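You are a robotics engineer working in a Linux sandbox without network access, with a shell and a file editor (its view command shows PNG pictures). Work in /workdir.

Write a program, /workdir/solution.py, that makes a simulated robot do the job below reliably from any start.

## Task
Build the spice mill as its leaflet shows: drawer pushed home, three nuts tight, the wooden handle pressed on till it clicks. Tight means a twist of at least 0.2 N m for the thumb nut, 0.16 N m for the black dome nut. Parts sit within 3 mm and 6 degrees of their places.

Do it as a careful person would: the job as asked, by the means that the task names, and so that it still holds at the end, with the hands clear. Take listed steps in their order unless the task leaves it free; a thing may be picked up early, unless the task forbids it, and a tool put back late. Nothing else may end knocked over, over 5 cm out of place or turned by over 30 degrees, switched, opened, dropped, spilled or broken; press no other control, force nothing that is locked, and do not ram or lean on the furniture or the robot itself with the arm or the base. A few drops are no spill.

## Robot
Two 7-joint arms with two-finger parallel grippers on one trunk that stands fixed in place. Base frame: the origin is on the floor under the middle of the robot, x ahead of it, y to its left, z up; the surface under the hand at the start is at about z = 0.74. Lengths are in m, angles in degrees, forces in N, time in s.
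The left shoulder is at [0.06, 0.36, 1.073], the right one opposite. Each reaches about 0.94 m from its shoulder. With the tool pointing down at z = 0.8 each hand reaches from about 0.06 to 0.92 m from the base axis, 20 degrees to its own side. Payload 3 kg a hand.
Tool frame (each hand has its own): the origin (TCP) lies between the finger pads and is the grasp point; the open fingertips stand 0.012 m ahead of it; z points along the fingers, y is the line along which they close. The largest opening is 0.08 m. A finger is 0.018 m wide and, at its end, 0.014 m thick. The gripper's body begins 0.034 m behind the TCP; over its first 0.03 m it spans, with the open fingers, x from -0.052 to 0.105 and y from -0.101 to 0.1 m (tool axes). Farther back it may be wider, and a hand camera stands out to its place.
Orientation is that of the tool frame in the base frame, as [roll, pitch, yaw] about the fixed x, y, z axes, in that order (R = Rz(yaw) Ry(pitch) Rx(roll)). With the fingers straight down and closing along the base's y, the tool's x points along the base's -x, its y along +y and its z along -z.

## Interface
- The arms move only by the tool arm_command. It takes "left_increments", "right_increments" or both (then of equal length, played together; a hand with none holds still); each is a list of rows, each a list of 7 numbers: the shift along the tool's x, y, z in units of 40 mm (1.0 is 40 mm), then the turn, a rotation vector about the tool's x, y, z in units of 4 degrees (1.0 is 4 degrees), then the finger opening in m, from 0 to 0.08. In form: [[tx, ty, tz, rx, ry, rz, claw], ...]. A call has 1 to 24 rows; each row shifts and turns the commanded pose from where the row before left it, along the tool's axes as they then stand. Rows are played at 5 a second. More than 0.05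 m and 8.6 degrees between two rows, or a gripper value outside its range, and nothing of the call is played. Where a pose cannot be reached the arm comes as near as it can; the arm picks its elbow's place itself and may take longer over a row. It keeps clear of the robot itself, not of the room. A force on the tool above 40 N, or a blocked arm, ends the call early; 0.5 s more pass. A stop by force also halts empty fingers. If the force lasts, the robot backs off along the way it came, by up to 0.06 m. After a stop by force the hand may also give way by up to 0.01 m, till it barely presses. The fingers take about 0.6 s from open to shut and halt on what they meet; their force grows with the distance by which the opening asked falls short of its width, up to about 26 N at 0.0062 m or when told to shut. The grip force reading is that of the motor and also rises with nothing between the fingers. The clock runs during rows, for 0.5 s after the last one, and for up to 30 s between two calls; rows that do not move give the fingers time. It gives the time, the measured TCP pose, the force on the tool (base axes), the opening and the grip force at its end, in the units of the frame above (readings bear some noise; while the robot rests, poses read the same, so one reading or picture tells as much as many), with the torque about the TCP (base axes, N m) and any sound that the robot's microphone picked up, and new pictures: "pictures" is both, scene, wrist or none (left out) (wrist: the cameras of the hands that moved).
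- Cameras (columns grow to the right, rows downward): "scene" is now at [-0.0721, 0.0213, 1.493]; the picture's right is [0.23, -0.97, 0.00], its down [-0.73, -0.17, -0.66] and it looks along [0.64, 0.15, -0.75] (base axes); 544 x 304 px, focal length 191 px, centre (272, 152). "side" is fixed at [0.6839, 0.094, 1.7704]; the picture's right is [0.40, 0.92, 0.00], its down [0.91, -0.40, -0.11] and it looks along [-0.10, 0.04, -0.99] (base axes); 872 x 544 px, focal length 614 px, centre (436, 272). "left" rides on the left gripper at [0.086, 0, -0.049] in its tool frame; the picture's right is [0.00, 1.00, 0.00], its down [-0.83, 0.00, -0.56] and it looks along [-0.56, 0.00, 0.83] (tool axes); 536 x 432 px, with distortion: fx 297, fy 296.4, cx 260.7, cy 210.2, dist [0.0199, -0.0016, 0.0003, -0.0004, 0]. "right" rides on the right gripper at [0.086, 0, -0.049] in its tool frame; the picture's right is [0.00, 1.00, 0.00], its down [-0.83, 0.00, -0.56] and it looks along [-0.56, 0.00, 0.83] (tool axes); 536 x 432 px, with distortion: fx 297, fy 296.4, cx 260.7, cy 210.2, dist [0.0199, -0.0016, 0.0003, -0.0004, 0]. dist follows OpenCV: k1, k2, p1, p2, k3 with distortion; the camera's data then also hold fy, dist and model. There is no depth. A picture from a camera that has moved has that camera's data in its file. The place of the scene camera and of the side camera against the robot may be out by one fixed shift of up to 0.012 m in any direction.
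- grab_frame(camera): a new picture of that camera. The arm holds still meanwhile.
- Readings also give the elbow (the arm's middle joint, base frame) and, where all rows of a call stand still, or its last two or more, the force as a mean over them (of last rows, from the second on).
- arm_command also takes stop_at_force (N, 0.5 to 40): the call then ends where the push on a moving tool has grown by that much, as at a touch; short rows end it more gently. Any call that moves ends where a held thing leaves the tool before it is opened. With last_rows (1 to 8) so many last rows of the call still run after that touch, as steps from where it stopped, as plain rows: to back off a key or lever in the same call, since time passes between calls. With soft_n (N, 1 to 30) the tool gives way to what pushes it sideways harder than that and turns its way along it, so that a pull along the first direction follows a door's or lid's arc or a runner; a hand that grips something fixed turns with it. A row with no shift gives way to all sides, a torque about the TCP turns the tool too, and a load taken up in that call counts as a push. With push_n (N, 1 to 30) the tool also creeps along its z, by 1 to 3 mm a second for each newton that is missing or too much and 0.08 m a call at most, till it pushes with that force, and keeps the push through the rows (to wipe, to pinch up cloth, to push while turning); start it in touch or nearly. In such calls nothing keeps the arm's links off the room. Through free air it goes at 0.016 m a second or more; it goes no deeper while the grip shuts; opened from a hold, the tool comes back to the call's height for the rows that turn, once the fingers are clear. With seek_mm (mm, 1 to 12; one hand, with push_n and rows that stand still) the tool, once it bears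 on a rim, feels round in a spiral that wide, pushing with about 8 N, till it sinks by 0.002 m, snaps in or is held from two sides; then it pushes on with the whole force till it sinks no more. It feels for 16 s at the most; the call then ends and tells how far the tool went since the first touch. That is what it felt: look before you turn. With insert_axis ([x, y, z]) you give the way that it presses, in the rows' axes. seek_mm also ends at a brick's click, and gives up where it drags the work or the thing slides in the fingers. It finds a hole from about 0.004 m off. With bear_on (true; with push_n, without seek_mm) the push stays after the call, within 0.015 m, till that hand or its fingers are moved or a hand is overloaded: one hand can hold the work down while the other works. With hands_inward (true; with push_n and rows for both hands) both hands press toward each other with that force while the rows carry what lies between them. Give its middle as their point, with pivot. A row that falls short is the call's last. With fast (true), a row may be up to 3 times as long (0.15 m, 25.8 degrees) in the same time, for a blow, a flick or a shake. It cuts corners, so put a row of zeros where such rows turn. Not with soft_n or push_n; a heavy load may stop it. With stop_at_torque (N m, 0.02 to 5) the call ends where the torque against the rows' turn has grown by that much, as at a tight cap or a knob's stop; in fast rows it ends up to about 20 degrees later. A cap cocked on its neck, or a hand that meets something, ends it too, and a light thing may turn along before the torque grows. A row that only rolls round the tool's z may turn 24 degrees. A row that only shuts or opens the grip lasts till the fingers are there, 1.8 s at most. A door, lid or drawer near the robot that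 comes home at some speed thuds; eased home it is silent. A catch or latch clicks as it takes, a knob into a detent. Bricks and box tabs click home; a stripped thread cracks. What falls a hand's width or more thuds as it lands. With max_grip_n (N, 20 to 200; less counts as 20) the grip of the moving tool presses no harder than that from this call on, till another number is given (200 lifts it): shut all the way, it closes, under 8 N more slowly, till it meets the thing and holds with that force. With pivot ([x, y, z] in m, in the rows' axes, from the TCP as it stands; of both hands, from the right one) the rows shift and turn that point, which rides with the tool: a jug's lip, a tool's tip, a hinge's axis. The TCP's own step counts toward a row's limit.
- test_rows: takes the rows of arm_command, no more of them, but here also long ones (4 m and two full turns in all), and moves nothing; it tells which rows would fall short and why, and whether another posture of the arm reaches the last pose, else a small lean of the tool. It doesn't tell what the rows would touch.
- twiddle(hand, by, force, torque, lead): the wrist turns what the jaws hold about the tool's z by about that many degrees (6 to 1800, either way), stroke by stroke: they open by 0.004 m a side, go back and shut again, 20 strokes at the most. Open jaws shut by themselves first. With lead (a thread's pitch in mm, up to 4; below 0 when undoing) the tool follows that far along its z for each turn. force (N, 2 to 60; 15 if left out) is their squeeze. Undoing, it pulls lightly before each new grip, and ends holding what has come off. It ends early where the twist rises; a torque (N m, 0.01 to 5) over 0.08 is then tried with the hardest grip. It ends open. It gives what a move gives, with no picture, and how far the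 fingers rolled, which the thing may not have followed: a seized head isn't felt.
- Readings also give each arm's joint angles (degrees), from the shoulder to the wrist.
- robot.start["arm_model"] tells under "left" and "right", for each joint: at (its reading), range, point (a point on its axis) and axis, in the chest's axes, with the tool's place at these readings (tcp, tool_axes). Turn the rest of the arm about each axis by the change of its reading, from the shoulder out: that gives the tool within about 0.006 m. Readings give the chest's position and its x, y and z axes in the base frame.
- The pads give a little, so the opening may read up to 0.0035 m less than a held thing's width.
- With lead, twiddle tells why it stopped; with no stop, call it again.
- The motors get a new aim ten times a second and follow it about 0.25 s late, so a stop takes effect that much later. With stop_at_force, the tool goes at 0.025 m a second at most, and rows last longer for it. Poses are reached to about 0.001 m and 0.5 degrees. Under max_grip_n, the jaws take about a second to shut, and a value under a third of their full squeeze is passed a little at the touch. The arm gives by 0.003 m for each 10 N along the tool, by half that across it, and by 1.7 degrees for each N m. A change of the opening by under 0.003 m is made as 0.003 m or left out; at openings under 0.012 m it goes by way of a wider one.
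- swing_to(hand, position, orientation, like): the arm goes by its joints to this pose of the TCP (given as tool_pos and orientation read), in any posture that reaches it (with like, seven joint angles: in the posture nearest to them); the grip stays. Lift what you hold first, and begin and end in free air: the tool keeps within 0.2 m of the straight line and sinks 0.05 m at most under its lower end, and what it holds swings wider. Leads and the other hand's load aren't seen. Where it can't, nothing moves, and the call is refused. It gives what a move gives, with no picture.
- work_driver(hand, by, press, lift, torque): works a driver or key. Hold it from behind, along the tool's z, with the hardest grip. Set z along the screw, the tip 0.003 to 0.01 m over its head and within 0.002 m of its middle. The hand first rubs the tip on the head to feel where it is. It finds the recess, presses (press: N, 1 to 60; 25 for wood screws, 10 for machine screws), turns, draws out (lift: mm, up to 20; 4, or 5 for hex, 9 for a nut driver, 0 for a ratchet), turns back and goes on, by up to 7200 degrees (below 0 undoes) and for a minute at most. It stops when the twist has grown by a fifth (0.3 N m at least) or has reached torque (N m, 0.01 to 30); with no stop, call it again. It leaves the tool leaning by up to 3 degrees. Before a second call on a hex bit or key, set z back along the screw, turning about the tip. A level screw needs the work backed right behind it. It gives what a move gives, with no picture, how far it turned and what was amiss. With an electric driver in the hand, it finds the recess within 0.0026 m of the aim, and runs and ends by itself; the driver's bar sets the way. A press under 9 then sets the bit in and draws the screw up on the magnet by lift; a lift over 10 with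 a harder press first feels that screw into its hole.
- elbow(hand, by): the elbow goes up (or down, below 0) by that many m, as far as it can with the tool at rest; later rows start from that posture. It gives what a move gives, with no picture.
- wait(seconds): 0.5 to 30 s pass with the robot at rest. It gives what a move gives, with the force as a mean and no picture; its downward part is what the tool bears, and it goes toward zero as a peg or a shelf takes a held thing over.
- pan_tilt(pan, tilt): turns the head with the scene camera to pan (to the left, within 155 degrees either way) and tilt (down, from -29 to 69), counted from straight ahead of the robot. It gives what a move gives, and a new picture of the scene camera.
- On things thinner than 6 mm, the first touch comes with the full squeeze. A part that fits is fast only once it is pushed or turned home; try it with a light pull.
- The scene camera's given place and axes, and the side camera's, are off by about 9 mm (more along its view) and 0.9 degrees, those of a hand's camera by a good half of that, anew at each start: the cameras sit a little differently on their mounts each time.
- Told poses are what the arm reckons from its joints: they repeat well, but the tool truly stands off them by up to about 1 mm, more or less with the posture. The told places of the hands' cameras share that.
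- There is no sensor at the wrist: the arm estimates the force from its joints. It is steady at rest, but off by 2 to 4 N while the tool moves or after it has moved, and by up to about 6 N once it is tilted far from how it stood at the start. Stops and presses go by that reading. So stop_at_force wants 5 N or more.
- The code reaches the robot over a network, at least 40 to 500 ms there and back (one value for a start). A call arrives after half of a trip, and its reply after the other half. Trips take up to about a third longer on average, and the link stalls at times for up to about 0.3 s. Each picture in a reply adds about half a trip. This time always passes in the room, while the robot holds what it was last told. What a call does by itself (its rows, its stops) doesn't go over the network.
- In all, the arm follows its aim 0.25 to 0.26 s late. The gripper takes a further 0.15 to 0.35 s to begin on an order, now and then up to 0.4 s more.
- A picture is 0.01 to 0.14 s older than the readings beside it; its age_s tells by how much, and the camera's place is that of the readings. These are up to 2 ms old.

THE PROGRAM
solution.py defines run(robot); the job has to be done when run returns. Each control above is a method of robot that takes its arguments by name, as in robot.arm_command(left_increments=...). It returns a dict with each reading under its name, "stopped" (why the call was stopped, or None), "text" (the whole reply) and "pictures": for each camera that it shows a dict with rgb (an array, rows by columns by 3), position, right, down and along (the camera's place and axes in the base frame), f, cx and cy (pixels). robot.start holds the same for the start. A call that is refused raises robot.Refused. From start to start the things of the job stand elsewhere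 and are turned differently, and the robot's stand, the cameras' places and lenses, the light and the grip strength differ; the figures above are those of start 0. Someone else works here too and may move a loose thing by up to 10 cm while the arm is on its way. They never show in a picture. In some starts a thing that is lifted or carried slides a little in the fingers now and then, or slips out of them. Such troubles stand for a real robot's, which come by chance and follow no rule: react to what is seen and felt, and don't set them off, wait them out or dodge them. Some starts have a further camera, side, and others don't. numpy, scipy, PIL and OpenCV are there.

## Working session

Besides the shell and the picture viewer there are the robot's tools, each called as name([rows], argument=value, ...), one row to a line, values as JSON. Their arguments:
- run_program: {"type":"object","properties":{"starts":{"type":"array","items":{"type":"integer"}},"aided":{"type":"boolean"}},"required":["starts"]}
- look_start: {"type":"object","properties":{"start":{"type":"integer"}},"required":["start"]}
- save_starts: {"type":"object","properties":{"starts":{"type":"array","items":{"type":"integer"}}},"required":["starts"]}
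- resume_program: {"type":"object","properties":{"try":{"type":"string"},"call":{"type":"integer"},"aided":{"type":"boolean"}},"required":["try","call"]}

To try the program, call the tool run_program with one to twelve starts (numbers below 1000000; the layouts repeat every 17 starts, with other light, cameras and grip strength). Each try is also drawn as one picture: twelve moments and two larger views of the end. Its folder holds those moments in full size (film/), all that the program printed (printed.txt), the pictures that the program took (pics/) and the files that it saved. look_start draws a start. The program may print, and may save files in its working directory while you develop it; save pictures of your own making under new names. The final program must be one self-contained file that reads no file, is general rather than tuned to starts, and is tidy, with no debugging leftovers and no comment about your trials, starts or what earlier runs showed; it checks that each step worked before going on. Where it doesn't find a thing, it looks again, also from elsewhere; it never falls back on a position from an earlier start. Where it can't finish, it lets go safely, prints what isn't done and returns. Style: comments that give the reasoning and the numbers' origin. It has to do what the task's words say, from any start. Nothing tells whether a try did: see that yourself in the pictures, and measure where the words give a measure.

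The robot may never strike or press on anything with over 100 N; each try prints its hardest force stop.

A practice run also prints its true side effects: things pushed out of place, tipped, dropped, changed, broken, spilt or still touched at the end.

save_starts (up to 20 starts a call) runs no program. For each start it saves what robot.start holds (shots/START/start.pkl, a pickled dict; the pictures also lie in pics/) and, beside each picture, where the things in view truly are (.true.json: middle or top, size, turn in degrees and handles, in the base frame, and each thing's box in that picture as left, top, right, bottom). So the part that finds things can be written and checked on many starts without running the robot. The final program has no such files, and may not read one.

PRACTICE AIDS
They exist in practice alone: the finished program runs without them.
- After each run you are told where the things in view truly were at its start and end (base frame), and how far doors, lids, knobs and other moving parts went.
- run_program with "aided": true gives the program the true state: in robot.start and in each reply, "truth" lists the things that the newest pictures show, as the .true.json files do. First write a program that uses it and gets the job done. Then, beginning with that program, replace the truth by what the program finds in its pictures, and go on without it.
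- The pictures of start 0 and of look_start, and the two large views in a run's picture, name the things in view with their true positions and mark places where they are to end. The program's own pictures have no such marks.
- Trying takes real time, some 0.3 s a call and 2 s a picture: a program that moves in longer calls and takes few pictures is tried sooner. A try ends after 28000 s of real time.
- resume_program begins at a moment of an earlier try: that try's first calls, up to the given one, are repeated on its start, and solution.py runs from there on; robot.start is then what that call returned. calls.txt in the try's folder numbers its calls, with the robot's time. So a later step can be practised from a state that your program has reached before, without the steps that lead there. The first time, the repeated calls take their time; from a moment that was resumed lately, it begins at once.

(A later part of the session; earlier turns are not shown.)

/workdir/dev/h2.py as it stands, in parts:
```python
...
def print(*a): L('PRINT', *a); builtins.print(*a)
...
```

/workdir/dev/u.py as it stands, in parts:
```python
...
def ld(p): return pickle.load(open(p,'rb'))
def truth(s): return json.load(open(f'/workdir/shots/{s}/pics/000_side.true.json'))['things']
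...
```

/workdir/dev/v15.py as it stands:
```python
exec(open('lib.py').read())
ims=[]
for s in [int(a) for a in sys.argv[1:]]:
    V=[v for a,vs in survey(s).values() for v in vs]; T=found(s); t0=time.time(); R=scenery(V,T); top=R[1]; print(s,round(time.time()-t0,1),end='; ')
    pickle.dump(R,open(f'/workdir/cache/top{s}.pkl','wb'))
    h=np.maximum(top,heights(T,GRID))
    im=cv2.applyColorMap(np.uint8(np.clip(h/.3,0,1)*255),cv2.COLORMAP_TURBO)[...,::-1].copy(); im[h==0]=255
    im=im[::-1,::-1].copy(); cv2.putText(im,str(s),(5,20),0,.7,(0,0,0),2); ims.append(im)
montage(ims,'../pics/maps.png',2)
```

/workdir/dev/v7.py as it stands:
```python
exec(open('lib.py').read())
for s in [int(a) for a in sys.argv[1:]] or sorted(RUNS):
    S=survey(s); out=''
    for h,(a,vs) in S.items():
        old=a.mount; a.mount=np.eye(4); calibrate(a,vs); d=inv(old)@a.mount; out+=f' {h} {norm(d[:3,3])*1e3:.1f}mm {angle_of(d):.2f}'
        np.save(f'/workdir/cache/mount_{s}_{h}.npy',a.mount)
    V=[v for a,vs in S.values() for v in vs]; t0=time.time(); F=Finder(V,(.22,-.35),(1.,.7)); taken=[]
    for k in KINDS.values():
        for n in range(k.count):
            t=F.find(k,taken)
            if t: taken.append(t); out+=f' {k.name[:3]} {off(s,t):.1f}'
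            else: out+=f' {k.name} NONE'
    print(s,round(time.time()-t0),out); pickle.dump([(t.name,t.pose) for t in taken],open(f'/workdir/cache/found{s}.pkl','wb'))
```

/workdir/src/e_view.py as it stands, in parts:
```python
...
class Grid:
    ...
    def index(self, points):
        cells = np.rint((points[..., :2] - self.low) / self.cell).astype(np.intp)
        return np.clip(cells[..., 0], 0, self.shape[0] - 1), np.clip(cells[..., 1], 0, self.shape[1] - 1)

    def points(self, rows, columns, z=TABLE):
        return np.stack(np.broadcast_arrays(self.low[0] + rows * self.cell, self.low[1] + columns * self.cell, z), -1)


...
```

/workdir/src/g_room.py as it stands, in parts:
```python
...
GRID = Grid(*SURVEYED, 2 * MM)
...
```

run_program(starts=[0,1,3,5,6,7,8,9,10,12,13,14], aided=true)

```text
start 0: the program ran to its end; ended at 63 s after 46 calls; force stops 0; side effects: none; picture: runs/026_start0/film.png
truly, at the start (base frame, m): mill case middle [0.585, 0.084, 0.802], turned -80.0 degrees; mill drawer middle [0.514, -0.1, 0.758], turned 93.0 degrees; grinding ring middle [0.689, 0.303, 0.751], turned -73.0 degrees; mill spindle middle [0.728, 0.156, 0.792], turned 79.0 degrees; copper hopper middle [0.43, 0.184, 0.76], turned 43.0 degrees; bridge bar middle [0.641, -0.142, 0.758], turned -91.0 degrees; nylon washer middle [0.757, -0.115, 0.756], turned -91.0 degrees; steel collar middle [0.751, 0.425, 0.748], turned -64.0 degrees; red crank middle [0.777, -0.14, 0.762], turned -122.0 degrees; thumb nut middle [0.577, 0.236, 0.747], turned 72.0 degrees; thumb nut middle [0.47, 0.429, 0.747], turned -26.0 degrees; black dome nut middle [0.659, 0.378, 0.751], turned -41.0 degrees; wooden crank handle middle [0.717, 0.056, 0.753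], turned 128.0 degrees; brass post middle [0.5, -0.319, 0.787], turned -90.0 degrees; mill parts rest middle [0.696, -0.143, 0.747], turned -91.0 degrees; spindle holder middle [0.505, 0.35, 0.749], turned -90.0 degrees
truly, at the end (base frame, m): mill case middle [0.585, 0.084, 0.802], turned -80.0 degrees; mill drawer middle [0.514, -0.1, 0.758], turned 93.0 degrees; grinding ring middle [0.689, 0.303, 0.751], turned -73.0 degrees; mill spindle middle [0.728, 0.156, 0.792], turned 79.0 degrees; copper hopper middle [0.43, 0.184, 0.76], turned 43.0 degrees; bridge bar middle [0.641, -0.142, 0.758], turned -91.0 degrees; nylon washer middle [0.757, -0.115, 0.756], turned -91.0 degrees; steel collar middle [0.751, 0.425, 0.748], turned -64.0 degrees; red crank middle [0.777, -0.14, 0.762], turned -122.0 degrees; thumb nut middle [0.577, 0.236, 0.747], turned 72.0 degrees; thumb nut middle [0.47, 0.429, 0.747], turned -26.0 degrees; black dome nut middle [0.659, 0.378, 0.751], turned -41.0 degrees; wooden crank handle middle [0.717, 0.056, 0.753], turned 128.0 degrees; brass post middle [0.5, -0.319, 0.787], turned -90.0 degrees; mill parts rest middle [0.696, -0.143, 0.747], turned -91.0 degrees; brass post middle [0.5, -0.363, 0.787], turned -90.0 degrees
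22

start 1: the program ran to its end; ended at 50 s after 46 calls; force stops 0; side effects: none; picture: runs/026_start1/film.png
truly, at the start (base frame, m): mill case middle [0.512, 0.049, 0.802], turned -165.0 degrees; mill drawer middle [0.701, 0.131, 0.758], turned -12.0 degrees; grinding ring middle [0.57, 0.183, 0.751], turned 152.0 degrees; mill spindle middle [0.566, 0.425, 0.792], turned 45.0 degrees; copper hopper middle [0.663, 0.462, 0.76], turned -14.0 degrees; bridge bar middle [0.597, -0.13, 0.758], turned -85.0 degrees; nylon washer middle [0.709, -0.09, 0.756], turned -85.0 degrees; steel collar middle [0.345, 0.35, 0.748], turned -6.0 degrees; red crank middle [0.492, -0.097, 0.751], turned 114.0 degrees; thumb nut middle [0.616, 0.342, 0.747], turned 131.0 degrees; thumb nut middle [0.809, 0.394, 0.747], turned -124.0 degrees; black dome nut middle [0.598, 0.262, 0.751], turned 100.0 degrees; wooden crank handle middle [0.776, 0.009, 0.753], turned -95.0 degrees; spindle holder middle [0.505, 0.35, 0.749], turned -90.0 degrees; brass post middle [0.5, -0.319, 0.787], turned -90.0 degrees; mill parts rest middle [0.652, -0.125, 0.747], turned -85.0 degrees
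truly, at the end (base frame, m): mill case middle [0.512, 0.049, 0.802], turned -165.0 degrees; mill drawer middle [0.701, 0.131, 0.758], turned -12.0 degrees; grinding ring middle [0.57, 0.183, 0.751], turned 152.0 degrees; mill spindle middle [0.566, 0.425, 0.792], turned 45.0 degrees; copper hopper middle [0.663, 0.462, 0.76], turned -14.0 degrees; bridge bar middle [0.597, -0.13, 0.758], turned -85.0 degrees; nylon washer middle [0.709, -0.09, 0.756], turned -85.0 degrees; steel collar middle [0.345, 0.35, 0.748], turned -6.0 degrees; red crank middle [0.492, -0.097, 0.751], turned 114.0 degrees; thumb nut middle [0.616, 0.342, 0.747], turned 131.0 degrees; thumb nut middle [0.809, 0.394, 0.747], turned -124.0 degrees; black dome nut middle [0.598, 0.262, 0.751], turned 100.0 degrees; wooden crank handle middle [0.776, 0.009, 0.753], turned -95.0 degrees; brass post middle [0.5, -0.319, 0.787], turned -90.0 degrees; mill parts rest middle [0.652, -0.125, 0.747], turned -85.0 degrees; brass post middle [0.5, -0.363, 0.787], turned -90.0 degrees
22

start 3: the program ran to its end; ended at 59 s after 46 calls; force stops 0; side effects: none; picture: runs/026_start3/film.png
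truly, at the start (base frame, m): mill case middle [0.545, 0.148, 0.802], turned -87.0 degrees; mill drawer middle [0.483, -0.016, 0.758], turned 4.0 degrees; grinding ring middle [0.388, 0.197, 0.751], turned 104.0 degrees; mill spindle middle [0.757, 0.48, 0.792], turned 52.0 degrees; copper hopper middle [0.699, 0.243, 0.76], turned 7.0 degrees; bridge bar middle [0.662, -0.03, 0.758], turned -87.0 degrees; nylon washer middle [0.775, 0.006, 0.756], turned -87.0 degrees; steel collar middle [0.394, 0.372, 0.748], turned 117.0 degrees; red crank middle [0.782, -0.085, 0.755], turned -148.0 degrees; thumb nut middle [0.648, 0.41, 0.747], turned -140.0 degrees; thumb nut middle [0.792, 0.489, 0.747], turned 144.0 degrees; black dome nut middle [0.748, 0.37, 0.751], turned 72.0 degrees; wooden crank handle middle [0.593, 0.336, 0.753], turned -51.0 degrees; spindle holder middle [0.505, 0.45, 0.749], turned -90.0 degrees; brass post middle [0.5, -0.219, 0.787], turned -90.0 degrees; mill parts rest middle [0.717, -0.027, 0.747], turned -87.0 degrees
truly, at the end (base frame, m): mill case middle [0.545, 0.148, 0.802], turned -87.0 degrees; mill drawer middle [0.483, -0.016, 0.758], turned 4.0 degrees; grinding ring middle [0.388, 0.197, 0.751], turned 104.0 degrees; mill spindle middle [0.757, 0.48, 0.792], turned 52.0 degrees; copper hopper middle [0.699, 0.243, 0.76], turned 7.0 degrees; bridge bar middle [0.662, -0.03, 0.758], turned -87.0 degrees; nylon washer middle [0.775, 0.006, 0.756], turned -87.0 degrees; steel collar middle [0.394, 0.372, 0.748], turned 117.0 degrees; red crank middle [0.782, -0.085, 0.755], turned -148.0 degrees; thumb nut middle [0.648, 0.41, 0.747], turned -140.0 degrees; thumb nut middle [0.792, 0.489, 0.747], turned 144.0 degrees;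 black dome nut middle [0.748, 0.37, 0.751], turned 72.0 degrees; wooden crank handle middle [0.593, 0.336, 0.753], turned -51.0 degrees; brass post middle [0.5, -0.219, 0.787], turned -90.0 degrees; brass post middle [0.5, -0.263, 0.787], turned -90.0 degrees; brass post middle [0.5, -0.307, 0.787], turned -90.0 degrees
22

start 5: the program ran to its end; ended at 52 s after 46 calls; force stops 0; side effects: none; picture: runs/026_start5/film.png
truly, at the start (base frame, m): mill case middle [0.51, -0.015, 0.802], turned 1.0 degrees; mill drawer middle [0.415, 0.21, 0.758], turned -95.0 degrees; grinding ring middle [0.662, 0.349, 0.751], turned -114.0 degrees; mill spindle middle [0.556, 0.363, 0.792], turned -174.0 degrees; copper hopper middle [0.693, 0.129, 0.76], turned -175.0 degrees; bridge bar middle [0.626, -0.149, 0.758], turned -91.0 degrees; nylon washer middle [0.741, -0.121, 0.756], turned -91.0 degrees; steel collar middle [0.642, 0.22, 0.748], turned -61.0 degrees; red crank middle [0.724, -0.074, 0.751], turned -149.0 degrees; thumb nut middle [0.411, 0.472, 0.747], turned -54.0 degrees; thumb nut middle [0.764, 0.282, 0.747], turned 68.0 degrees; black dome nut middle [0.531, 0.206, 0.751], turned 154.0 degrees; wooden crank handle middle [0.642, 0.044, 0.753], turned 69.0 degrees; mill parts rest middle [0.681, -0.15, 0.747], turned -91.0 degrees; brass post middle [0.5, -0.319, 0.787], turned -90.0 degrees; spindle holder middle [0.505, 0.35, 0.749], turned -90.0 degrees
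truly, at the end (base frame, m): mill case middle [0.51, -0.015, 0.802], turned 1.0 degrees; mill drawer middle [0.415, 0.21, 0.758], turned -95.0 degrees; grinding ring middle [0.662, 0.349, 0.751], turned -114.0 degrees; mill spindle middle [0.556, 0.363, 0.792], turned -174.0 degrees; copper hopper middle [0.693, 0.129, 0.76], turned -175.0 degrees; bridge bar middle [0.626, -0.149, 0.758], turned -91.0 degrees; nylon washer middle [0.741, -0.121, 0.756], turned -91.0 degrees; steel collar middle [0.642, 0.22, 0.748], turned -61.0 degrees; red crank middle [0.724, -0.074, 0.751], turned -149.0 degrees; thumb nut middle [0.411, 0.472, 0.747], turned -54.0 degrees; thumb nut middle [0.764, 0.282, 0.747], turned 68.0 degrees; black dome nut middle [0.531, 0.206, 0.751], turned 154.0 degrees; wooden crank handle middle [0.642, 0.044, 0.753], turned 69.0 degrees; brass post middle [0.5, -0.319, 0.787], turned -90.0 degrees; mill parts rest middle [0.681, -0.15, 0.747], turned -91.0 degrees; brass post middle [0.5, -0.363, 0.787], turned -90.0 degrees
22

start 6: the program ran to its end; ended at 55 s after 48 calls; force stops 0; side effects: none; picture: runs/026_start6/film.png
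truly, at the start (base frame, m): mill case middle [0.551, 0.094, 0.802], turned 6.0 degrees; mill drawer middle [0.762, 0.077, 0.758], turned -84.0 degrees; grinding ring middle [0.361, 0.152, 0.751], turned -131.0 degrees; mill spindle middle [0.7, 0.439, 0.792], turned -148.0 degrees; copper hopper middle [0.743, 0.253, 0.76], turned 13.0 degrees; bridge bar middle [0.553, -0.17, 0.758], turned -69.0 degrees; nylon washer middle [0.649, -0.101, 0.756], turned -69.0 degrees; steel collar middle [0.381, 0.301, 0.748], turned 57.0 degrees; red crank middle [0.495, -0.018, 0.751], turned 160.0 degrees; thumb nut middle [0.774, 0.429, 0.747], turned 71.0 degrees; thumb nut middle [0.499, 0.465, 0.747], turned 136.0 degrees; black dome nut middle [0.64, 0.394, 0.751], turned 90.0 degrees; wooden crank handle middle [0.637, 0.226, 0.753], turned 49.0 degrees; spindle holder middle [0.505, 0.35, 0.749], turned -90.0 degrees; mill parts rest middle [0.604, -0.15, 0.747], turned -69.0 degrees; brass post middle [0.5, -0.319, 0.787], turned -90.0 degrees
truly, at the end (base frame, m): mill case middle [0.551, 0.094, 0.802], turned 6.0 degrees; mill drawer middle [0.762, 0.077, 0.758], turned -84.0 degrees; grinding ring middle [0.361, 0.152, 0.751], turned -131.0 degrees; mill spindle middle [0.7, 0.439, 0.792], turned -148.0 degrees; copper hopper middle [0.743, 0.253, 0.76], turned 13.0 degrees; bridge bar middle [0.553, -0.17, 0.758], turned -69.0 degrees; nylon washer middle [0.649, -0.101, 0.756], turned -69.0 degrees; steel collar middle [0.381, 0.301, 0.748], turned 57.0 degrees; red crank middle [0.495, -0.018, 0.751], turned 160.0 degrees; thumb nut middle [0.774, 0.429, 0.747], turned 71.0 degrees; thumb nut middle [0.499, 0.465, 0.747], turned 136.0 degrees; black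 dome nut middle [0.64, 0.394, 0.751], turned 90.0 degrees; wooden crank handle middle [0.637, 0.226, 0.753], turned 49.0 degrees; mill parts rest middle [0.604, -0.15, 0.747], turned -69.0 degrees; brass post middle [0.5, -0.319, 0.787], turned -90.0 degrees; brass post middle [0.5, -0.363, 0.787], turned -90.0 degrees
22

start 7: the program ran to its end; ended at 56 s after 47 calls; force stops 0; side effects: none; picture: runs/026_start7/film.png
truly, at the start (base frame, m): mill case middle [0.733, 0.12, 0.802], turned -13.0 degrees; mill drawer middle [0.56, -0.123, 0.758], turned 128.0 degrees; grinding ring middle [0.596, 0.283, 0.751], turned 143.0 degrees; mill spindle middle [0.514, 0.388, 0.792], turned 130.0 degrees; copper hopper middle [0.757, 0.312, 0.76], turned -165.0 degrees; bridge bar middle [0.75, -0.079, 0.758], turned -94.0 degrees; nylon washer middle [0.867, -0.057, 0.756], turned -94.0 degrees; steel collar middle [0.758, 0.5, 0.748], turned 30.0 degrees; red crank middle [0.539, 0.11, 0.751], turned 145.0 degrees; thumb nut middle [0.701, 0.406, 0.747], turned -3.0 degrees; thumb nut middle [0.677, 0.466, 0.747], turned 36.0 degrees; black dome nut middle [0.846, -0.011, 0.751], turned -90.0 degrees; wooden crank handle middle [0.681, 0.002, 0.753], turned 81.0 degrees; spindle holder middle [0.605, 0.4, 0.749], turned -90.0 degrees; brass post middle [0.6, -0.269, 0.787], turned -90.0 degrees; brass post middle [0.6, -0.313, 0.787], turned -90.0 degrees
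truly, at the end (base frame, m): mill case middle [0.733, 0.12, 0.802], turned -13.0 degrees; mill drawer middle [0.56, -0.123, 0.758], turned 128.0 degrees; grinding ring middle [0.596, 0.283, 0.751], turned 143.0 degrees; mill spindle middle [0.514, 0.388, 0.792], turned 130.0 degrees; copper hopper middle [0.757, 0.312, 0.76], turned -165.0 degrees; bridge bar middle [0.75, -0.079, 0.758], turned -94.0 degrees; nylon washer middle [0.867, -0.057, 0.756], turned -94.0 degrees; steel collar middle [0.758, 0.5, 0.748], turned 30.0 degrees; red crank middle [0.539, 0.11, 0.751], turned 145.0 degrees; thumb nut middle [0.701, 0.406, 0.747], turned -3.0 degrees; thumb nut middle [0.677, 0.466, 0.747], turned 36.0 degrees; black dome nut middle [0.846, -0.011, 0.751], turned -90.0 degrees; wooden crank handle middle [0.681, 0.002, 0.753], turned 81.0 degrees; brass post middle [0.6, -0.269, 0.787], turned -90.0 degrees; brass post middle [0.6, -0.313, 0.787], turned -90.0 degrees; brass post middle [0.6, -0.357, 0.787], turned -90.0 degrees
22

start 8: the program ran to its end; ended at 65 s after 46 calls; force stops 0; side effects: none; picture: runs/026_start8/film.png
truly, at the start (base frame, m): mill case middle [0.601, 0.123, 0.802], turned -85.0 degrees; mill drawer middle [0.457, -0.146, 0.758], turned -130.0 degrees; grinding ring middle [0.58, -0.011, 0.751], turned 8.0 degrees; mill spindle middle [0.489, 0.146, 0.792], turned 105.0 degrees; copper hopper middle [0.612, 0.316, 0.76], turned -108.0 degrees; bridge bar middle [0.597, -0.133, 0.758], turned -107.0 degrees; nylon washer middle [0.715, -0.139, 0.756], turned -107.0 degrees; steel collar middle [0.706, 0.325, 0.748], turned -3.0 degrees; red crank middle [0.733, 0.151, 0.751], turned 174.0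 degrees; thumb nut middle [0.709, 0.125, 0.747], turned -122.0 degrees; thumb nut middle [0.747, 0.477, 0.747], turned 54.0 degrees; black dome nut middle [0.682, 0.005, 0.751], turned 150.0 degrees; wooden crank handle middle [0.495, -0.034, 0.753], turned -70.0 degrees; spindle holder middle [0.505, 0.35, 0.749], turned -90.0 degrees; brass post middle [0.5, -0.319, 0.787], turned -90.0 degrees; mill parts rest middle [0.649, -0.149, 0.747], turned -107.0 degrees
truly, at the end (base frame, m): mill case middle [0.601, 0.123, 0.802], turned -85.0 degrees; mill drawer middle [0.457, -0.146, 0.758], turned -130.0 degrees; grinding ring middle [0.58, -0.011, 0.751], turned 8.0 degrees; mill spindle middle [0.489, 0.146, 0.792], turned 105.0 degrees; copper hopper middle [0.612, 0.316, 0.76], turned -108.0 degrees; bridge bar middle [0.597, -0.133, 0.758], turned -107.0 degrees; nylon washer middle [0.715, -0.139, 0.756], turned -107.0 degrees; steel collar middle [0.706, 0.325, 0.748], turned -3.0 degrees; red crank middle [0.733, 0.151, 0.751], turned 174.0 degrees; thumb nut middle [0.709, 0.125, 0.747], turned -122.0 degrees; thumb nut middle [0.747, 0.477, 0.747], turned 54.0 degrees; black dome nut middle [0.682, 0.005, 0.751], turned 150.0 degrees; wooden crank handle middle [0.495, -0.034, 0.753], turned -70.0 degrees; brass post middle [0.5, -0.319, 0.787], turned -90.0 degrees; mill parts rest middle [0.649, -0.149, 0.747], turned -107.0 degrees; brass post middle [0.5, -0.363, 0.787], turned -90.0 degrees
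22

start 9: the program ran to its end; ended at 66 s after 46 calls; force stops 0; side effects: none; picture: runs/026_start9/film.png
truly, at the start (base frame, m): mill case middle [0.617, 0.096, 0.802], turned -115.0 degrees; mill drawer middle [0.493, -0.158, 0.758], turned 73.0 degrees; grinding ring middle [0.398, -0.029, 0.751], turned 75.0 degrees; mill spindle middle [0.785, 0.284, 0.792], turned 130.0 degrees; copper hopper middle [0.618, 0.27, 0.76], turned 79.0 degrees; bridge bar middle [0.676, -0.172, 0.758], turned -62.0 degrees; nylon washer middle [0.763, -0.091, 0.756], turned -62.0 degrees; steel collar middle [0.569, 0.432, 0.748], turned 72.0 degrees; red crank middle [0.769, -0.177, 0.755], turned -153.0 degrees; thumb nut middle [0.72, 0.371, 0.747], turned -34.0 degrees; thumb nut middle [0.802, 0.376, 0.747], turned -161.0 degrees; black dome nut middle [0.439, 0.192, 0.751], turned 148.0 degrees; wooden crank handle middle [0.772, 0.112, 0.753], turned 47.0 degrees; spindle holder middle [0.505, 0.35, 0.749], turned -90.0 degrees; mill parts rest middle [0.724, -0.146, 0.747], turned -62.0 degrees; brass post middle [0.5, -0.319, 0.787], turned -90.0 degrees
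truly, at the end (base frame, m): mill case middle [0.617, 0.096, 0.802], turned -115.0 degrees; mill drawer middle [0.493, -0.158, 0.758], turned 73.0 degrees; grinding ring middle [0.398, -0.029, 0.751], turned 75.0 degrees; mill spindle middle [0.785, 0.284, 0.792], turned 130.0 degrees; copper hopper middle [0.618, 0.27, 0.76], turned 79.0 degrees; bridge bar middle [0.676, -0.172, 0.758], turned -62.0 degrees; nylon washer middle [0.763, -0.091, 0.756], turned -62.0 degrees; steel collar middle [0.569, 0.432, 0.748], turned 72.0 degrees; red crank middle [0.769, -0.177, 0.755], turned -153.0 degrees; thumb nut middle [0.72, 0.371, 0.747], turned -34.0 degrees; thumb nut middle [0.802, 0.376, 0.747], turned -161.0 degrees; black dome nut middle [0.439, 0.192, 0.751], turned 148.0 degrees; wooden crank handle middle [0.772, 0.112, 0.753], turned 47.0 degrees; brass post middle [0.5, -0.319, 0.787], turned -90.0 degrees; brass post middle [0.5, -0.363, 0.787], turned -90.0 degrees; mill parts rest middle [0.724, -0.146, 0.747], turned -62.0 degrees
22

start 10: the program ran to its end; ended at 53 s after 46 calls; force stops 0; side effects: none; picture: runs/026_start10/film.png
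truly, at the start (base frame, m): mill case middle [0.577, 0.184, 0.802], turned -96.0 degrees; mill drawer middle [0.34, 0.087, 0.758], turned 112.0 degrees; grinding ring middle [0.71, 0.331, 0.751], turned 123.0 degrees; mill spindle middle [0.617, 0.504, 0.792], turned 145.0 degrees; copper hopper middle [0.592, 0.41, 0.76], turned -92.0 degrees; bridge bar middle [0.608, 0.002, 0.758], turned -106.0 degrees; nylon washer middle [0.726, 0.0, 0.756], turned -106.0 degrees; steel collar middle [0.679, 0.463, 0.748], turned -19.0 degrees; red crank middle [0.751, -0.017, 0.762], turned -117.0 degrees; thumb nut middle [0.694, 0.398, 0.747], turned 58.0 degrees; thumb nut middle [0.449, 0.221, 0.747], turned -169.0 degrees; black dome nut middle [0.679, 0.163, 0.751], turned -123.0 degrees; wooden crank handle middle [0.486, 0.336, 0.753], turned -123.0 degrees; spindle holder middle [0.505, 0.45, 0.749], turned -90.0 degrees; mill parts rest middle [0.661, -0.013, 0.747], turned -106.0 degrees; brass post middle [0.5, -0.219, 0.787], turned -90.0 degrees
truly, at the end (base frame, m): mill case middle [0.577, 0.184, 0.802], turned -96.0 degrees; mill drawer middle [0.34, 0.087, 0.758], turned 112.0 degrees; grinding ring middle [0.71, 0.331, 0.751], turned 123.0 degrees; mill spindle middle [0.617, 0.504, 0.792], turned 145.0 degrees; copper hopper middle [0.592, 0.41, 0.76], turned -92.0 degrees; bridge bar middle [0.608, 0.002, 0.758], turned -106.0 degrees; nylon washer middle [0.726, 0.0, 0.756], turned -106.0 degrees; steel collar middle [0.679, 0.463, 0.748], turned -19.0 degrees; red crank middle [0.751, -0.017, 0.762], turned -117.0 degrees; thumb nut middle [0.694, 0.398, 0.747], turned 58.0 degrees; thumb nut middle [0.449, 0.221, 0.747], turned -169.0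 degrees; black dome nut middle [0.679, 0.163, 0.751], turned -123.0 degrees; wooden crank handle middle [0.486, 0.336, 0.753], turned -123.0 degrees; brass post middle [0.5, -0.219, 0.787], turned -90.0 degrees; brass post middle [0.5, -0.263, 0.787], turned -90.0 degrees; brass post middle [0.5, -0.307, 0.787], turned -90.0 degrees
22

start 12: the program ran to its end; ended at 57 s after 46 calls; force stops 0; side effects: none; picture: runs/026_start12/film.png
truly, at the start (base frame, m): mill case middle [0.488, 0.128, 0.802], turned 59.0 degrees; mill drawer middle [0.481, -0.207, 0.758], turned -115.0 degrees; grinding ring middle [0.48, 0.292, 0.751], turned 85.0 degrees; mill spindle middle [0.74, 0.174, 0.792], turned 45.0 degrees; copper hopper middle [0.721, 0.285, 0.76], turned -105.0 degrees; bridge bar middle [0.641, -0.165, 0.758], turned -75.0 degrees; nylon washer middle [0.745, -0.106, 0.756], turned -75.0 degrees; steel collar middle [0.423, 0.282, 0.748], turned -50.0 degrees; red crank middle [0.46, -0.061, 0.751], turned 167.0 degrees; thumb nut middle [0.812, 0.398, 0.747], turned 0.0 degrees; thumb nut middle [0.62, 0.095, 0.747], turned 10.0 degrees; black dome nut middle [0.606, 0.043, 0.751], turned 79.0 degrees; wooden crank handle middle [0.735, -0.038, 0.753], turned 176.0 degrees; spindle holder middle [0.555, 0.35, 0.749], turned -90.0 degrees; brass post middle [0.55, -0.319, 0.787], turned -90.0 degrees
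truly, at the end (base frame, m): mill case middle [0.488, 0.128, 0.802], turned 59.0 degrees; mill drawer middle [0.481, -0.207, 0.758], turned -115.0 degrees; grinding ring middle [0.48, 0.292, 0.751], turned 85.0 degrees; mill spindle middle [0.74, 0.174, 0.792], turned 45.0 degrees; copper hopper middle [0.721, 0.285, 0.76], turned -105.0 degrees; bridge bar middle [0.641, -0.165, 0.758], turned -75.0 degrees; nylon washer middle [0.745, -0.106, 0.756], turned -75.0 degrees; steel collar middle [0.423, 0.282, 0.748], turned -50.0 degrees; red crank middle [0.46, -0.061, 0.751], turned 167.0 degrees; thumb nut middle [0.812, 0.398, 0.747], turned 0.0 degrees; thumb nut middle [0.62, 0.095, 0.747], turned 10.0 degrees; black dome nut middle [0.606, 0.043, 0.751], turned 79.0 degrees; wooden crank handle middle [0.735, -0.038, 0.753], turned 176.0 degrees; brass post middle [0.55, -0.319, 0.787], turned -90.0 degrees; mill parts rest middle [0.694, -0.151, 0.747], turned -75.0 degrees; brass post middle [0.55, -0.363, 0.787], turned -90.0 degrees
22

start 13: the program ran to its end; ended at 67 s after 46 calls; force stops 0; side effects: none; picture: runs/026_start13/film.png
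truly, at the start (base frame, m): mill case middle [0.432, 0.025, 0.802], turned 89.0 degrees; mill drawer middle [0.461, 0.19, 0.758], turned -43.0 degrees; grinding ring middle [0.431, 0.361, 0.751], turned 80.0 degrees; mill spindle middle [0.759, 0.534, 0.792], turned 91.0 degrees; copper hopper middle [0.493, 0.504, 0.76], turned -52.0 degrees; bridge bar middle [0.621, -0.11, 0.758], turned -59.0 degrees; nylon washer middle [0.704, -0.024, 0.756], turned -59.0 degrees; steel collar middle [0.638, 0.44, 0.748], turned 142.0 degrees; red crank middle [0.772, 0.094, 0.751], turned -125.0 degrees; thumb nut middle [0.637, 0.182, 0.747], turned 180.0 degrees; thumb nut middle [0.715, 0.395, 0.747], turned 161.0 degrees; black dome nut middle [0.792, 0.215, 0.751], turned 71.0 degrees; wooden crank handle middle [0.677, 0.262, 0.753], turned -47.0 degrees; mill parts rest middle [0.668, -0.081, 0.747], turned -59.0 degrees; brass post middle [0.55, -0.269, 0.787], turned -90.0 degrees; brass post middle [0.55, -0.313, 0.787], turned -90.0 degrees
truly, at the end (base frame, m): mill case middle [0.432, 0.025, 0.802], turned 89.0 degrees; mill drawer middle [0.461, 0.19, 0.758], turned -43.0 degrees; grinding ring middle [0.431, 0.361, 0.751], turned 80.0 degrees; mill spindle middle [0.759, 0.534, 0.792], turned 91.0 degrees; copper hopper middle [0.493, 0.504, 0.76], turned -52.0 degrees; bridge bar middle [0.621, -0.11, 0.758], turned -59.0 degrees; nylon washer middle [0.704, -0.024, 0.756], turned -59.0 degrees; steel collar middle [0.638, 0.44, 0.748], turned 142.0 degrees; red crank middle [0.772, 0.094, 0.751], turned -125.0 degrees; thumb nut middle [0.637, 0.182, 0.747], turned 180.0 degrees; thumb nut middle [0.715, 0.395, 0.747], turned 161.0 degrees; black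 dome nut middle [0.792, 0.215, 0.751], turned 71.0 degrees; wooden crank handle middle [0.677, 0.262, 0.753], turned -47.0 degrees; brass post middle [0.55, -0.269, 0.787], turned -90.0 degrees; brass post middle [0.55, -0.313, 0.787], turned -90.0 degrees; mill parts rest middle [0.668, -0.081, 0.747], turned -59.0 degrees
22

start 14: the program ran to its end; ended at 52 s after 46 calls; force stops 0; side effects: none; picture: runs/026_start14/film.png
truly, at the start (base frame, m): mill case middle [0.63, 0.177, 0.802], turned 0.0 degrees; mill drawer middle [0.358, -0.016, 0.758], turned 174.0 degrees; grinding ring middle [0.717, 0.477, 0.751], turned -167.0 degrees; mill spindle middle [0.759, 0.163, 0.792], turned -27.0 degrees; copper hopper middle [0.656, 0.305, 0.76], turned -98.0 degrees; bridge bar middle [0.652, -0.143, 0.758], turned -91.0 degrees; nylon washer middle [0.768, -0.116, 0.756], turned -91.0 degrees; steel collar middle [0.642, 0.392, 0.748], turned 167.0 degrees; red crank middle [0.578, 0.024, 0.751], turned -103.0 degrees; thumb nut middle [0.552, 0.496, 0.747], turned 1.0 degrees; thumb nut middle [0.48, 0.459, 0.747], turned 144.0 degrees; black dome nut middle [0.512, 0.097, 0.751], turned -176.0 degrees; wooden crank handle middle [0.474, -0.093, 0.753], turned -164.0 degrees; brass post middle [0.5, -0.319, 0.787], turned -90.0 degrees; mill parts rest middle [0.707, -0.145, 0.747], turned -91.0 degrees; brass post middle [0.5, -0.363, 0.787], turned -90.0 degrees
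truly, at the end (base frame, m): mill case middle [0.63, 0.177, 0.802], turned 0.0 degrees; mill drawer middle [0.358, -0.016, 0.758], turned 174.0 degrees; grinding ring middle [0.717, 0.477, 0.751], turned -167.0 degrees; mill spindle middle [0.759, 0.163, 0.792], turned -27.0 degrees; copper hopper middle [0.656, 0.305, 0.76], turned -98.0 degrees; bridge bar middle [0.652, -0.143, 0.758], turned -91.0 degrees; nylon washer middle [0.768, -0.116, 0.756], turned -91.0 degrees; steel collar middle [0.642, 0.392, 0.748], turned 167.0 degrees; red crank middle [0.578, 0.024, 0.751], turned -103.0 degrees; thumb nut middle [0.552, 0.496, 0.747], turned 1.0 degrees; thumb nut middle [0.48, 0.459, 0.747], turned 144.0 degrees; black dome nut middle [0.512, 0.097, 0.751], turned -176.0 degrees; wooden crank handle middle [0.474, -0.093, 0.753], turned -164.0 degrees; brass post middle [0.5, -0.319, 0.787], turned -90.0 degrees; brass post middle [0.5, -0.363, 0.787], turned -90.0 degrees; mill parts rest middle [0.707, -0.145, 0.747], turned -91.0 degrees
22
```

run_program(starts=[15,16], aided=true)

```text
start 15: the program ran to its end; ended at 49 s after 46 calls; force stops 0; side effects: none; picture: runs/027_start15/film.png
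truly, at the start (base frame, m): mill case middle [0.464, 0.091, 0.802], turned -95.0 degrees; mill drawer middle [0.451, -0.132, 0.758], turned -158.0 degrees; grinding ring middle [0.577, 0.301, 0.751], turned 113.0 degrees; mill spindle middle [0.513, 0.43, 0.792], turned -72.0 degrees; copper hopper middle [0.629, 0.167, 0.76], turned 127.0 degrees; bridge bar middle [0.603, -0.08, 0.758], turned -66.0 degrees; nylon washer middle [0.696, -0.006, 0.756], turned -66.0 degrees; steel collar middle [0.428, 0.27, 0.748], turned 100.0 degrees; red crank middle [0.788, 0.021, 0.761], turned -93.0 degrees; thumb nut middle [0.781, 0.06, 0.747], turned 108.0 degrees; thumb nut middle [0.667, 0.455, 0.747], turned 85.0 degrees; black dome nut middle [0.763, 0.388, 0.751], turned -156.0 degrees; wooden crank handle middle [0.764, 0.167, 0.753], turned -34.0 degrees; spindle holder middle [0.505, 0.35, 0.749], turned -90.0 degrees; mill parts rest middle [0.653, -0.058, 0.747], turned -66.0 degrees; brass post middle [0.5, -0.319, 0.787], turned -90.0 degrees
truly, at the end (base frame, m): mill case middle [0.464, 0.091, 0.802], turned -95.0 degrees; mill drawer middle [0.451, -0.132, 0.758], turned -158.0 degrees; grinding ring middle [0.577, 0.301, 0.751], turned 113.0 degrees; mill spindle middle [0.513, 0.43, 0.792], turned -72.0 degrees; copper hopper middle [0.629, 0.167, 0.76], turned 127.0 degrees; bridge bar middle [0.603, -0.08, 0.758], turned -66.0 degrees; nylon washer middle [0.696, -0.006, 0.756], turned -66.0 degrees; steel collar middle [0.428, 0.27, 0.748], turned 100.0 degrees; red crank middle [0.788, 0.021, 0.761], turned -93.0 degrees; thumb nut middle [0.781, 0.06, 0.747], turned 108.0 degrees; thumb nut middle [0.667, 0.455, 0.747], turned 85.0 degrees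; black dome nut middle [0.763, 0.388, 0.751], turned -156.0 degrees; wooden crank handle middle [0.764, 0.167, 0.753], turned -34.0 degrees; mill parts rest middle [0.653, -0.058, 0.747], turned -66.0 degrees; brass post middle [0.5, -0.319, 0.787], turned -90.0 degrees; brass post middle [0.5, -0.363, 0.787], turned -90.0 degrees
22

start 16: the program ran to its end; ended at 59 s after 46 calls; force stops 0; side effects: none; picture: runs/027_start16/film.png
truly, at the start (base frame, m): mill case middle [0.635, 0.225, 0.802], turned 96.0 degrees; mill drawer middle [0.475, -0.093, 0.758], turned -179.0 degrees; grinding ring middle [0.713, 0.024, 0.751], turned -176.0 degrees; mill spindle middle [0.438, 0.159, 0.792], turned 162.0 degrees; copper hopper middle [0.437, 0.035, 0.76], turned -90.0 degrees; bridge bar middle [0.668, -0.137, 0.758], turned -60.0 degrees; nylon washer middle [0.752, -0.053, 0.756], turned -60.0 degrees; steel collar middle [0.499, 0.153, 0.748], turned -101.0 degrees; red crank middle [0.763, 0.194, 0.766], turned 76.0 degrees; thumb nut middle [0.75, 0.307, 0.747], turned -142.0 degrees; thumb nut middle [0.76, 0.178, 0.747], turned 108.0 degrees; black dome nut middle [0.668, 0.485, 0.751], turned 40.0 degrees; wooden crank handle middle [0.611, 0.056, 0.753], turned -100.0 degrees; spindle holder middle [0.505, 0.35, 0.749], turned -90.0 degrees; brass post middle [0.5, -0.319, 0.787], turned -90.0 degrees; brass post middle [0.5, -0.363, 0.787], turned -90.0 degrees
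truly, at the end (base frame, m): mill case middle [0.635, 0.225, 0.802], turned 96.0 degrees; mill drawer middle [0.475, -0.093, 0.758], turned -179.0 degrees; grinding ring middle [0.713, 0.024, 0.751], turned -176.0 degrees; mill spindle middle [0.438, 0.159, 0.792], turned 162.0 degrees; copper hopper middle [0.437, 0.035, 0.76], turned -90.0 degrees; bridge bar middle [0.668, -0.137, 0.758], turned -60.0 degrees; nylon washer middle [0.752, -0.053, 0.756], turned -60.0 degrees; steel collar middle [0.499, 0.153, 0.748], turned -101.0 degrees; red crank middle [0.763, 0.194, 0.766], turned 76.0 degrees; thumb nut middle [0.75, 0.307, 0.747], turned -142.0 degrees; thumb nut middle [0.76, 0.178, 0.747], turned 108.0 degrees; black dome nut middle [0.668, 0.485, 0.751], turned 40.0 degrees; wooden crank handle middle [0.611, 0.056, 0.753], turned -100.0 degrees; brass post middle [0.5, -0.319, 0.787], turned -90.0 degrees; brass post middle [0.5, -0.363, 0.787], turned -90.0 degrees; mill parts rest middle [0.715, -0.109, 0.747], turned -60.0 degrees
22
```

```bash
cd /workdir && ls -d /workdir/runs/02[67]_* >> cache/runs.txt
cd dev && export OMP_NUM_THREADS=1 OPENBLAS_NUM_THREADS=1; (python v7.py 0 1 3 5 6 7 8 > /tmp/a.txt; python v15.py 0 1 3 5 6 7 8 >/dev/null) & (python v7.py 9 10 12 13 14 15 16 > /tmp/b.txt;  python v15.py 9 10 12 13 14 15 16 2 11 >/dev/null); wait; cat /tmp/a.txt /tmp/b.txt | cut -c1-220
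```

```text
9 20  left 0.4mm 0.09 right 0.5mm 0.06 cas 1.2 hop 1.6 dra 0.7 bar 0.3 cra 1.5 was 0.5 rin 0.4 nut 1.8 nut 2.4 spi 1.3 dom 0.1 col 2.8 res 0.3 hol 1.4 han 1.8
10 19  left 0.4mm 0.12 right 0.3mm 0.06 cas 1.0 hop 0.8 dra 1.1 bar 0.5 cra 0.2 was 0.2 rin 0.4 nut 0.8 nut 0.8 spi 1.7 dom 0.2 col 1.0 res 0.2 hol 0.2 han 0.5
12 21  left 5.2mm 0.63 right 6.6mm 1.12 cas 0.5 hop 0.5 dra 0.4 bar 1.2 cra 1.8 was 0.9 rin 0.3 nut 0.6 nut 0.5 spi 0.6 dom 0.5 col 0.7 res -1.0 hol 0.3 han 0.5
13 19  left 15.5mm 0.75 right 8.3mm 0.38 cas 1.5 hop 1.7 dra 3.3 bar 0.4 cra 4.3 was 2.7 rin 2.7 nut 3.0 nut 2.7 spi 1.4 dom 3.1 col 3.3 res 0.8 hol -1.0 han 3.1
14 17  left 0.5mm 0.08 right 0.6mm 0.06 cas 0.7 hop 0.4 dra 0.5 bar 0.8 cra 1.6 was 0.9 rin 2.6 nut 1.2 nut 1.4 spi 0.6 dom 0.9 col 1.6 res 0.7 hol -1.0 han 0.4
15 17  left 0.3mm 0.03 right 0.4mm 0.07 cas 0.8 hop 0.8 dra 1.2 bar 0.6 cra 1.4 was 0.2 rin 0.5 nut 0.8 nut NONE spi 0.8 dom 0.8 col 0.7 res 0.5 hol 0.5 han 0.9
16 17  left 0.7mm 0.17 right 0.5mm 0.08 cas 1.2 hop 0.4 dra 1.8 bar 1.0 cra 1.2 was 1.4 rin 1.0 nut 0.8 nut NONE spi 0.6 dom 0.5 col 1.4 res -1.0 hol 0.6 han 0.9bash:  5809 Killed                     python v7.py 0 1 3 5 6 7 8 > /tmp/a.txt
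Traceback (most recent call last):
  File "/workdir/dev/v15.py", line 4, in <module>
    V=[v for a,vs in survey(s).values() for v in vs]; T=found(s); t0=time.time(); R=scenery(V,T); top=R[1]; print(s,round(time.time()-t0,1),end='; ')
                                                        ~~~~~^^^
  File "<string>", line 40, in found
  File "/workdir/dev/u.py", line 19, in ld
    def ld(p): return pickle.load(open(p,'rb'))
                                  ~~~~^^^^^^^^
FileNotFoundError: [Errno 2] No such file or directory: '/workdir/cache/found5.pkl'
```

```bash
cd /workdir/dev && for s in 0 1 3 5 6 7 8; do python - $s <<'EOF'
import sys,resource
exec(open('v7.py').read())
print('   peak MB',resource.getrusage(resource.RUSAGE_SELF).ru_maxrss//1024)
EOF
done 2>&1 | cut -c1-200; python v15.py 0 1 3 5 6 7 8 13 >/dev/null; python -c "
import cv2;i=cv2.imread('../pics/maps.png');cv2.imwrite('../pics/maps.png',cv2.resize(i,None,fx=.75,fy=.75,interpolation=cv2.INTER_AREA))"
```

```text
0 21  left 0.0mm 0.00 right 0.0mm 0.00 cas 0.9 hop 0.9 dra 1.6 bar 0.7 cra 1.4 was 1.2 rin 1.4 nut 0.8 nut 0.6 spi 0.9 dom 0.6 col 3.4 res 1.0 hol 0.8 han 1.0
   peak MB 675
1 20  left 0.0mm 0.01 right 0.0mm 0.01 cas 0.6 hop 1.0 dra 1.4 bar 1.4 cra 2.1 was 1.0 rin 1.3 nut 1.4 nut 1.7 spi 1.5 dom 1.7 col 2.2 res 0.5 hol 1.3 han 0.7
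   peak MB 677
3 20  left 0.0mm 0.00 right 0.0mm 0.00 cas 0.6 hop 0.3 dra 1.2 bar 1.4 cra 1.2 was 0.3 rin 1.2 nut 0.6 nut 1.3 spi 2.3 dom 0.4 col 0.8 res 1.1 hol 0.5 han 0.8
   peak MB 677
5 19  left 0.0mm 0.00 right 0.0mm 0.01 cas 0.7 hop 0.2 dra 0.3 bar 1.0 cra 0.7 was 0.7 rin 0.8 nut 0.6 nut 0.9 spi 0.7 dom 0.1 col 1.6 res 1.6 hol 0.3 han 0.4
   peak MB 679
6 19  left 7.6mm 0.73 right 15.3mm 0.68 cas 0.9 hop 0.1 dra 1.6 bar 1.5 cra 1.1 was 0.9 rin 1.1 nut 0.6 nut 1.0 spi 0.7 dom 0.1 col 1.3 res 1.4 hol 0.6 han 0.9
   peak MB 677
7 18  left 0.3mm 0.08 right 0.3mm 0.03 cas 0.6 hop 0.7 dra 2.6 bar 1.2 cra 0.8 was 1.0 rin 0.8 nut 0.7 nut 0.6 spi 0.6 dom 0.8 col 3.2 res -1.0 hol 0.4 han 0.8
   peak MB 676
8 20  left 1.9mm 0.63 right 5.4mm 0.86 cas 1.4 hop 1.2 dra 0.5 bar 0.3 cra 1.8 was 0.6 rin 0.7 nut 0.9 nut 1.5 spi 1.3 dom 0.5 col 1.6 res 0.2 hol 0.8 han 0.5
   peak MB 677
```

View /workdir/pics/maps.png

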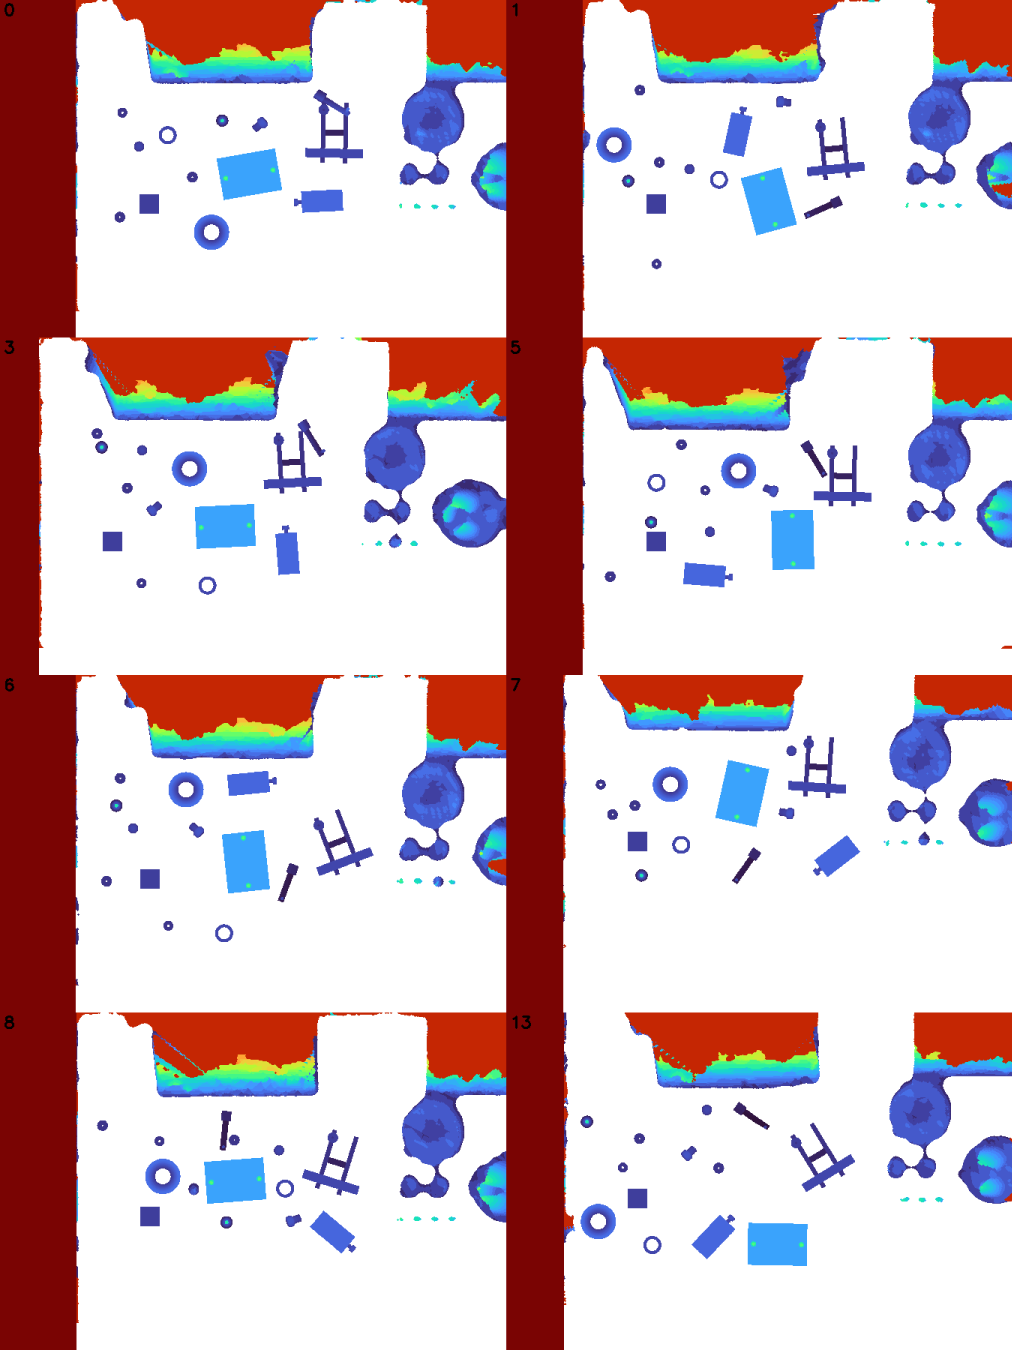

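```bash
cd /workdir/dev && cat > v18.py <<'EOF'
exec(open('lib.py').read())
for s in (4,0,9):
    for t in truth(s):
        if 'leaf' in t['name']: print({k:v for k,v in t.items() if k!='box'})
    tab,top=ld(f'../cache/top{s}.pkl'); j=GRID.index(np.array([.8,.15,0]))[1]
    print(s,[(round(GRID.points(i,0)[0]*1e3),int(top[i,j]*1e3)) for i in range(316,385,3)])
print(sorted({t['name'] for s in range(17) for t in truth(s)}))
EOF
python v18.py; python - <<'EOF'
import cv2,glob
f=sorted(glob.glob('/workdir/runs/024_start4/pics/*_left.png'))
a=cv2.imread(f[7]); b=cv2.imread(f[6]); import numpy as np
cv2.imwrite('/workdir/pics/x.png',np.hstack([a,b]))
EOF
```

```text
4 [(782, 0), (788, 0), (794, 20), (800, 20), (806, 40), (812, 50), (818, 70), (824, 70), (830, 80), (836, 80), (842, 100), (848, 110), (854, 130), (860, 130), (866, 180), (872, 170), (878, 170), (884, 170), (890, 270), (896, 270), (902, 270), (908, 270), (914, 270)]
0 [(782, 0), (788, 0), (794, 0), (800, 0), (806, 0), (812, 0), (818, 0), (824, 0), (830, 10), (836, 40), (842, 50), (848, 50), (854, 70), (860, 70), (866, 90), (872, 90), (878, 120), (884, 120), (890, 130), (896, 130), (902, 150), (908, 150), (914, 160)]
9 [(782, 0), (788, 0), (794, 0), (800, 0), (806, 0), (812, 0), (818, 0), (824, 0), (830, 10), (836, 30), (842, 40), (848, 50), (854, 60), (860, 70), (866, 80), (872, 90), (878, 100), (884, 120), (890, 120), (896, 130), (902, 140), (908, 150), (914, 270)]
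['black dome nut', 'brass post', 'bridge bar', 'copper hopper', 'grinding ring', 'mill case', 'mill drawer', 'mill parts rest', 'mill spindle', 'nylon washer', 'red crank', 'spindle holder', 'steel collar', 'thumb nut', 'wooden crank handle']
```

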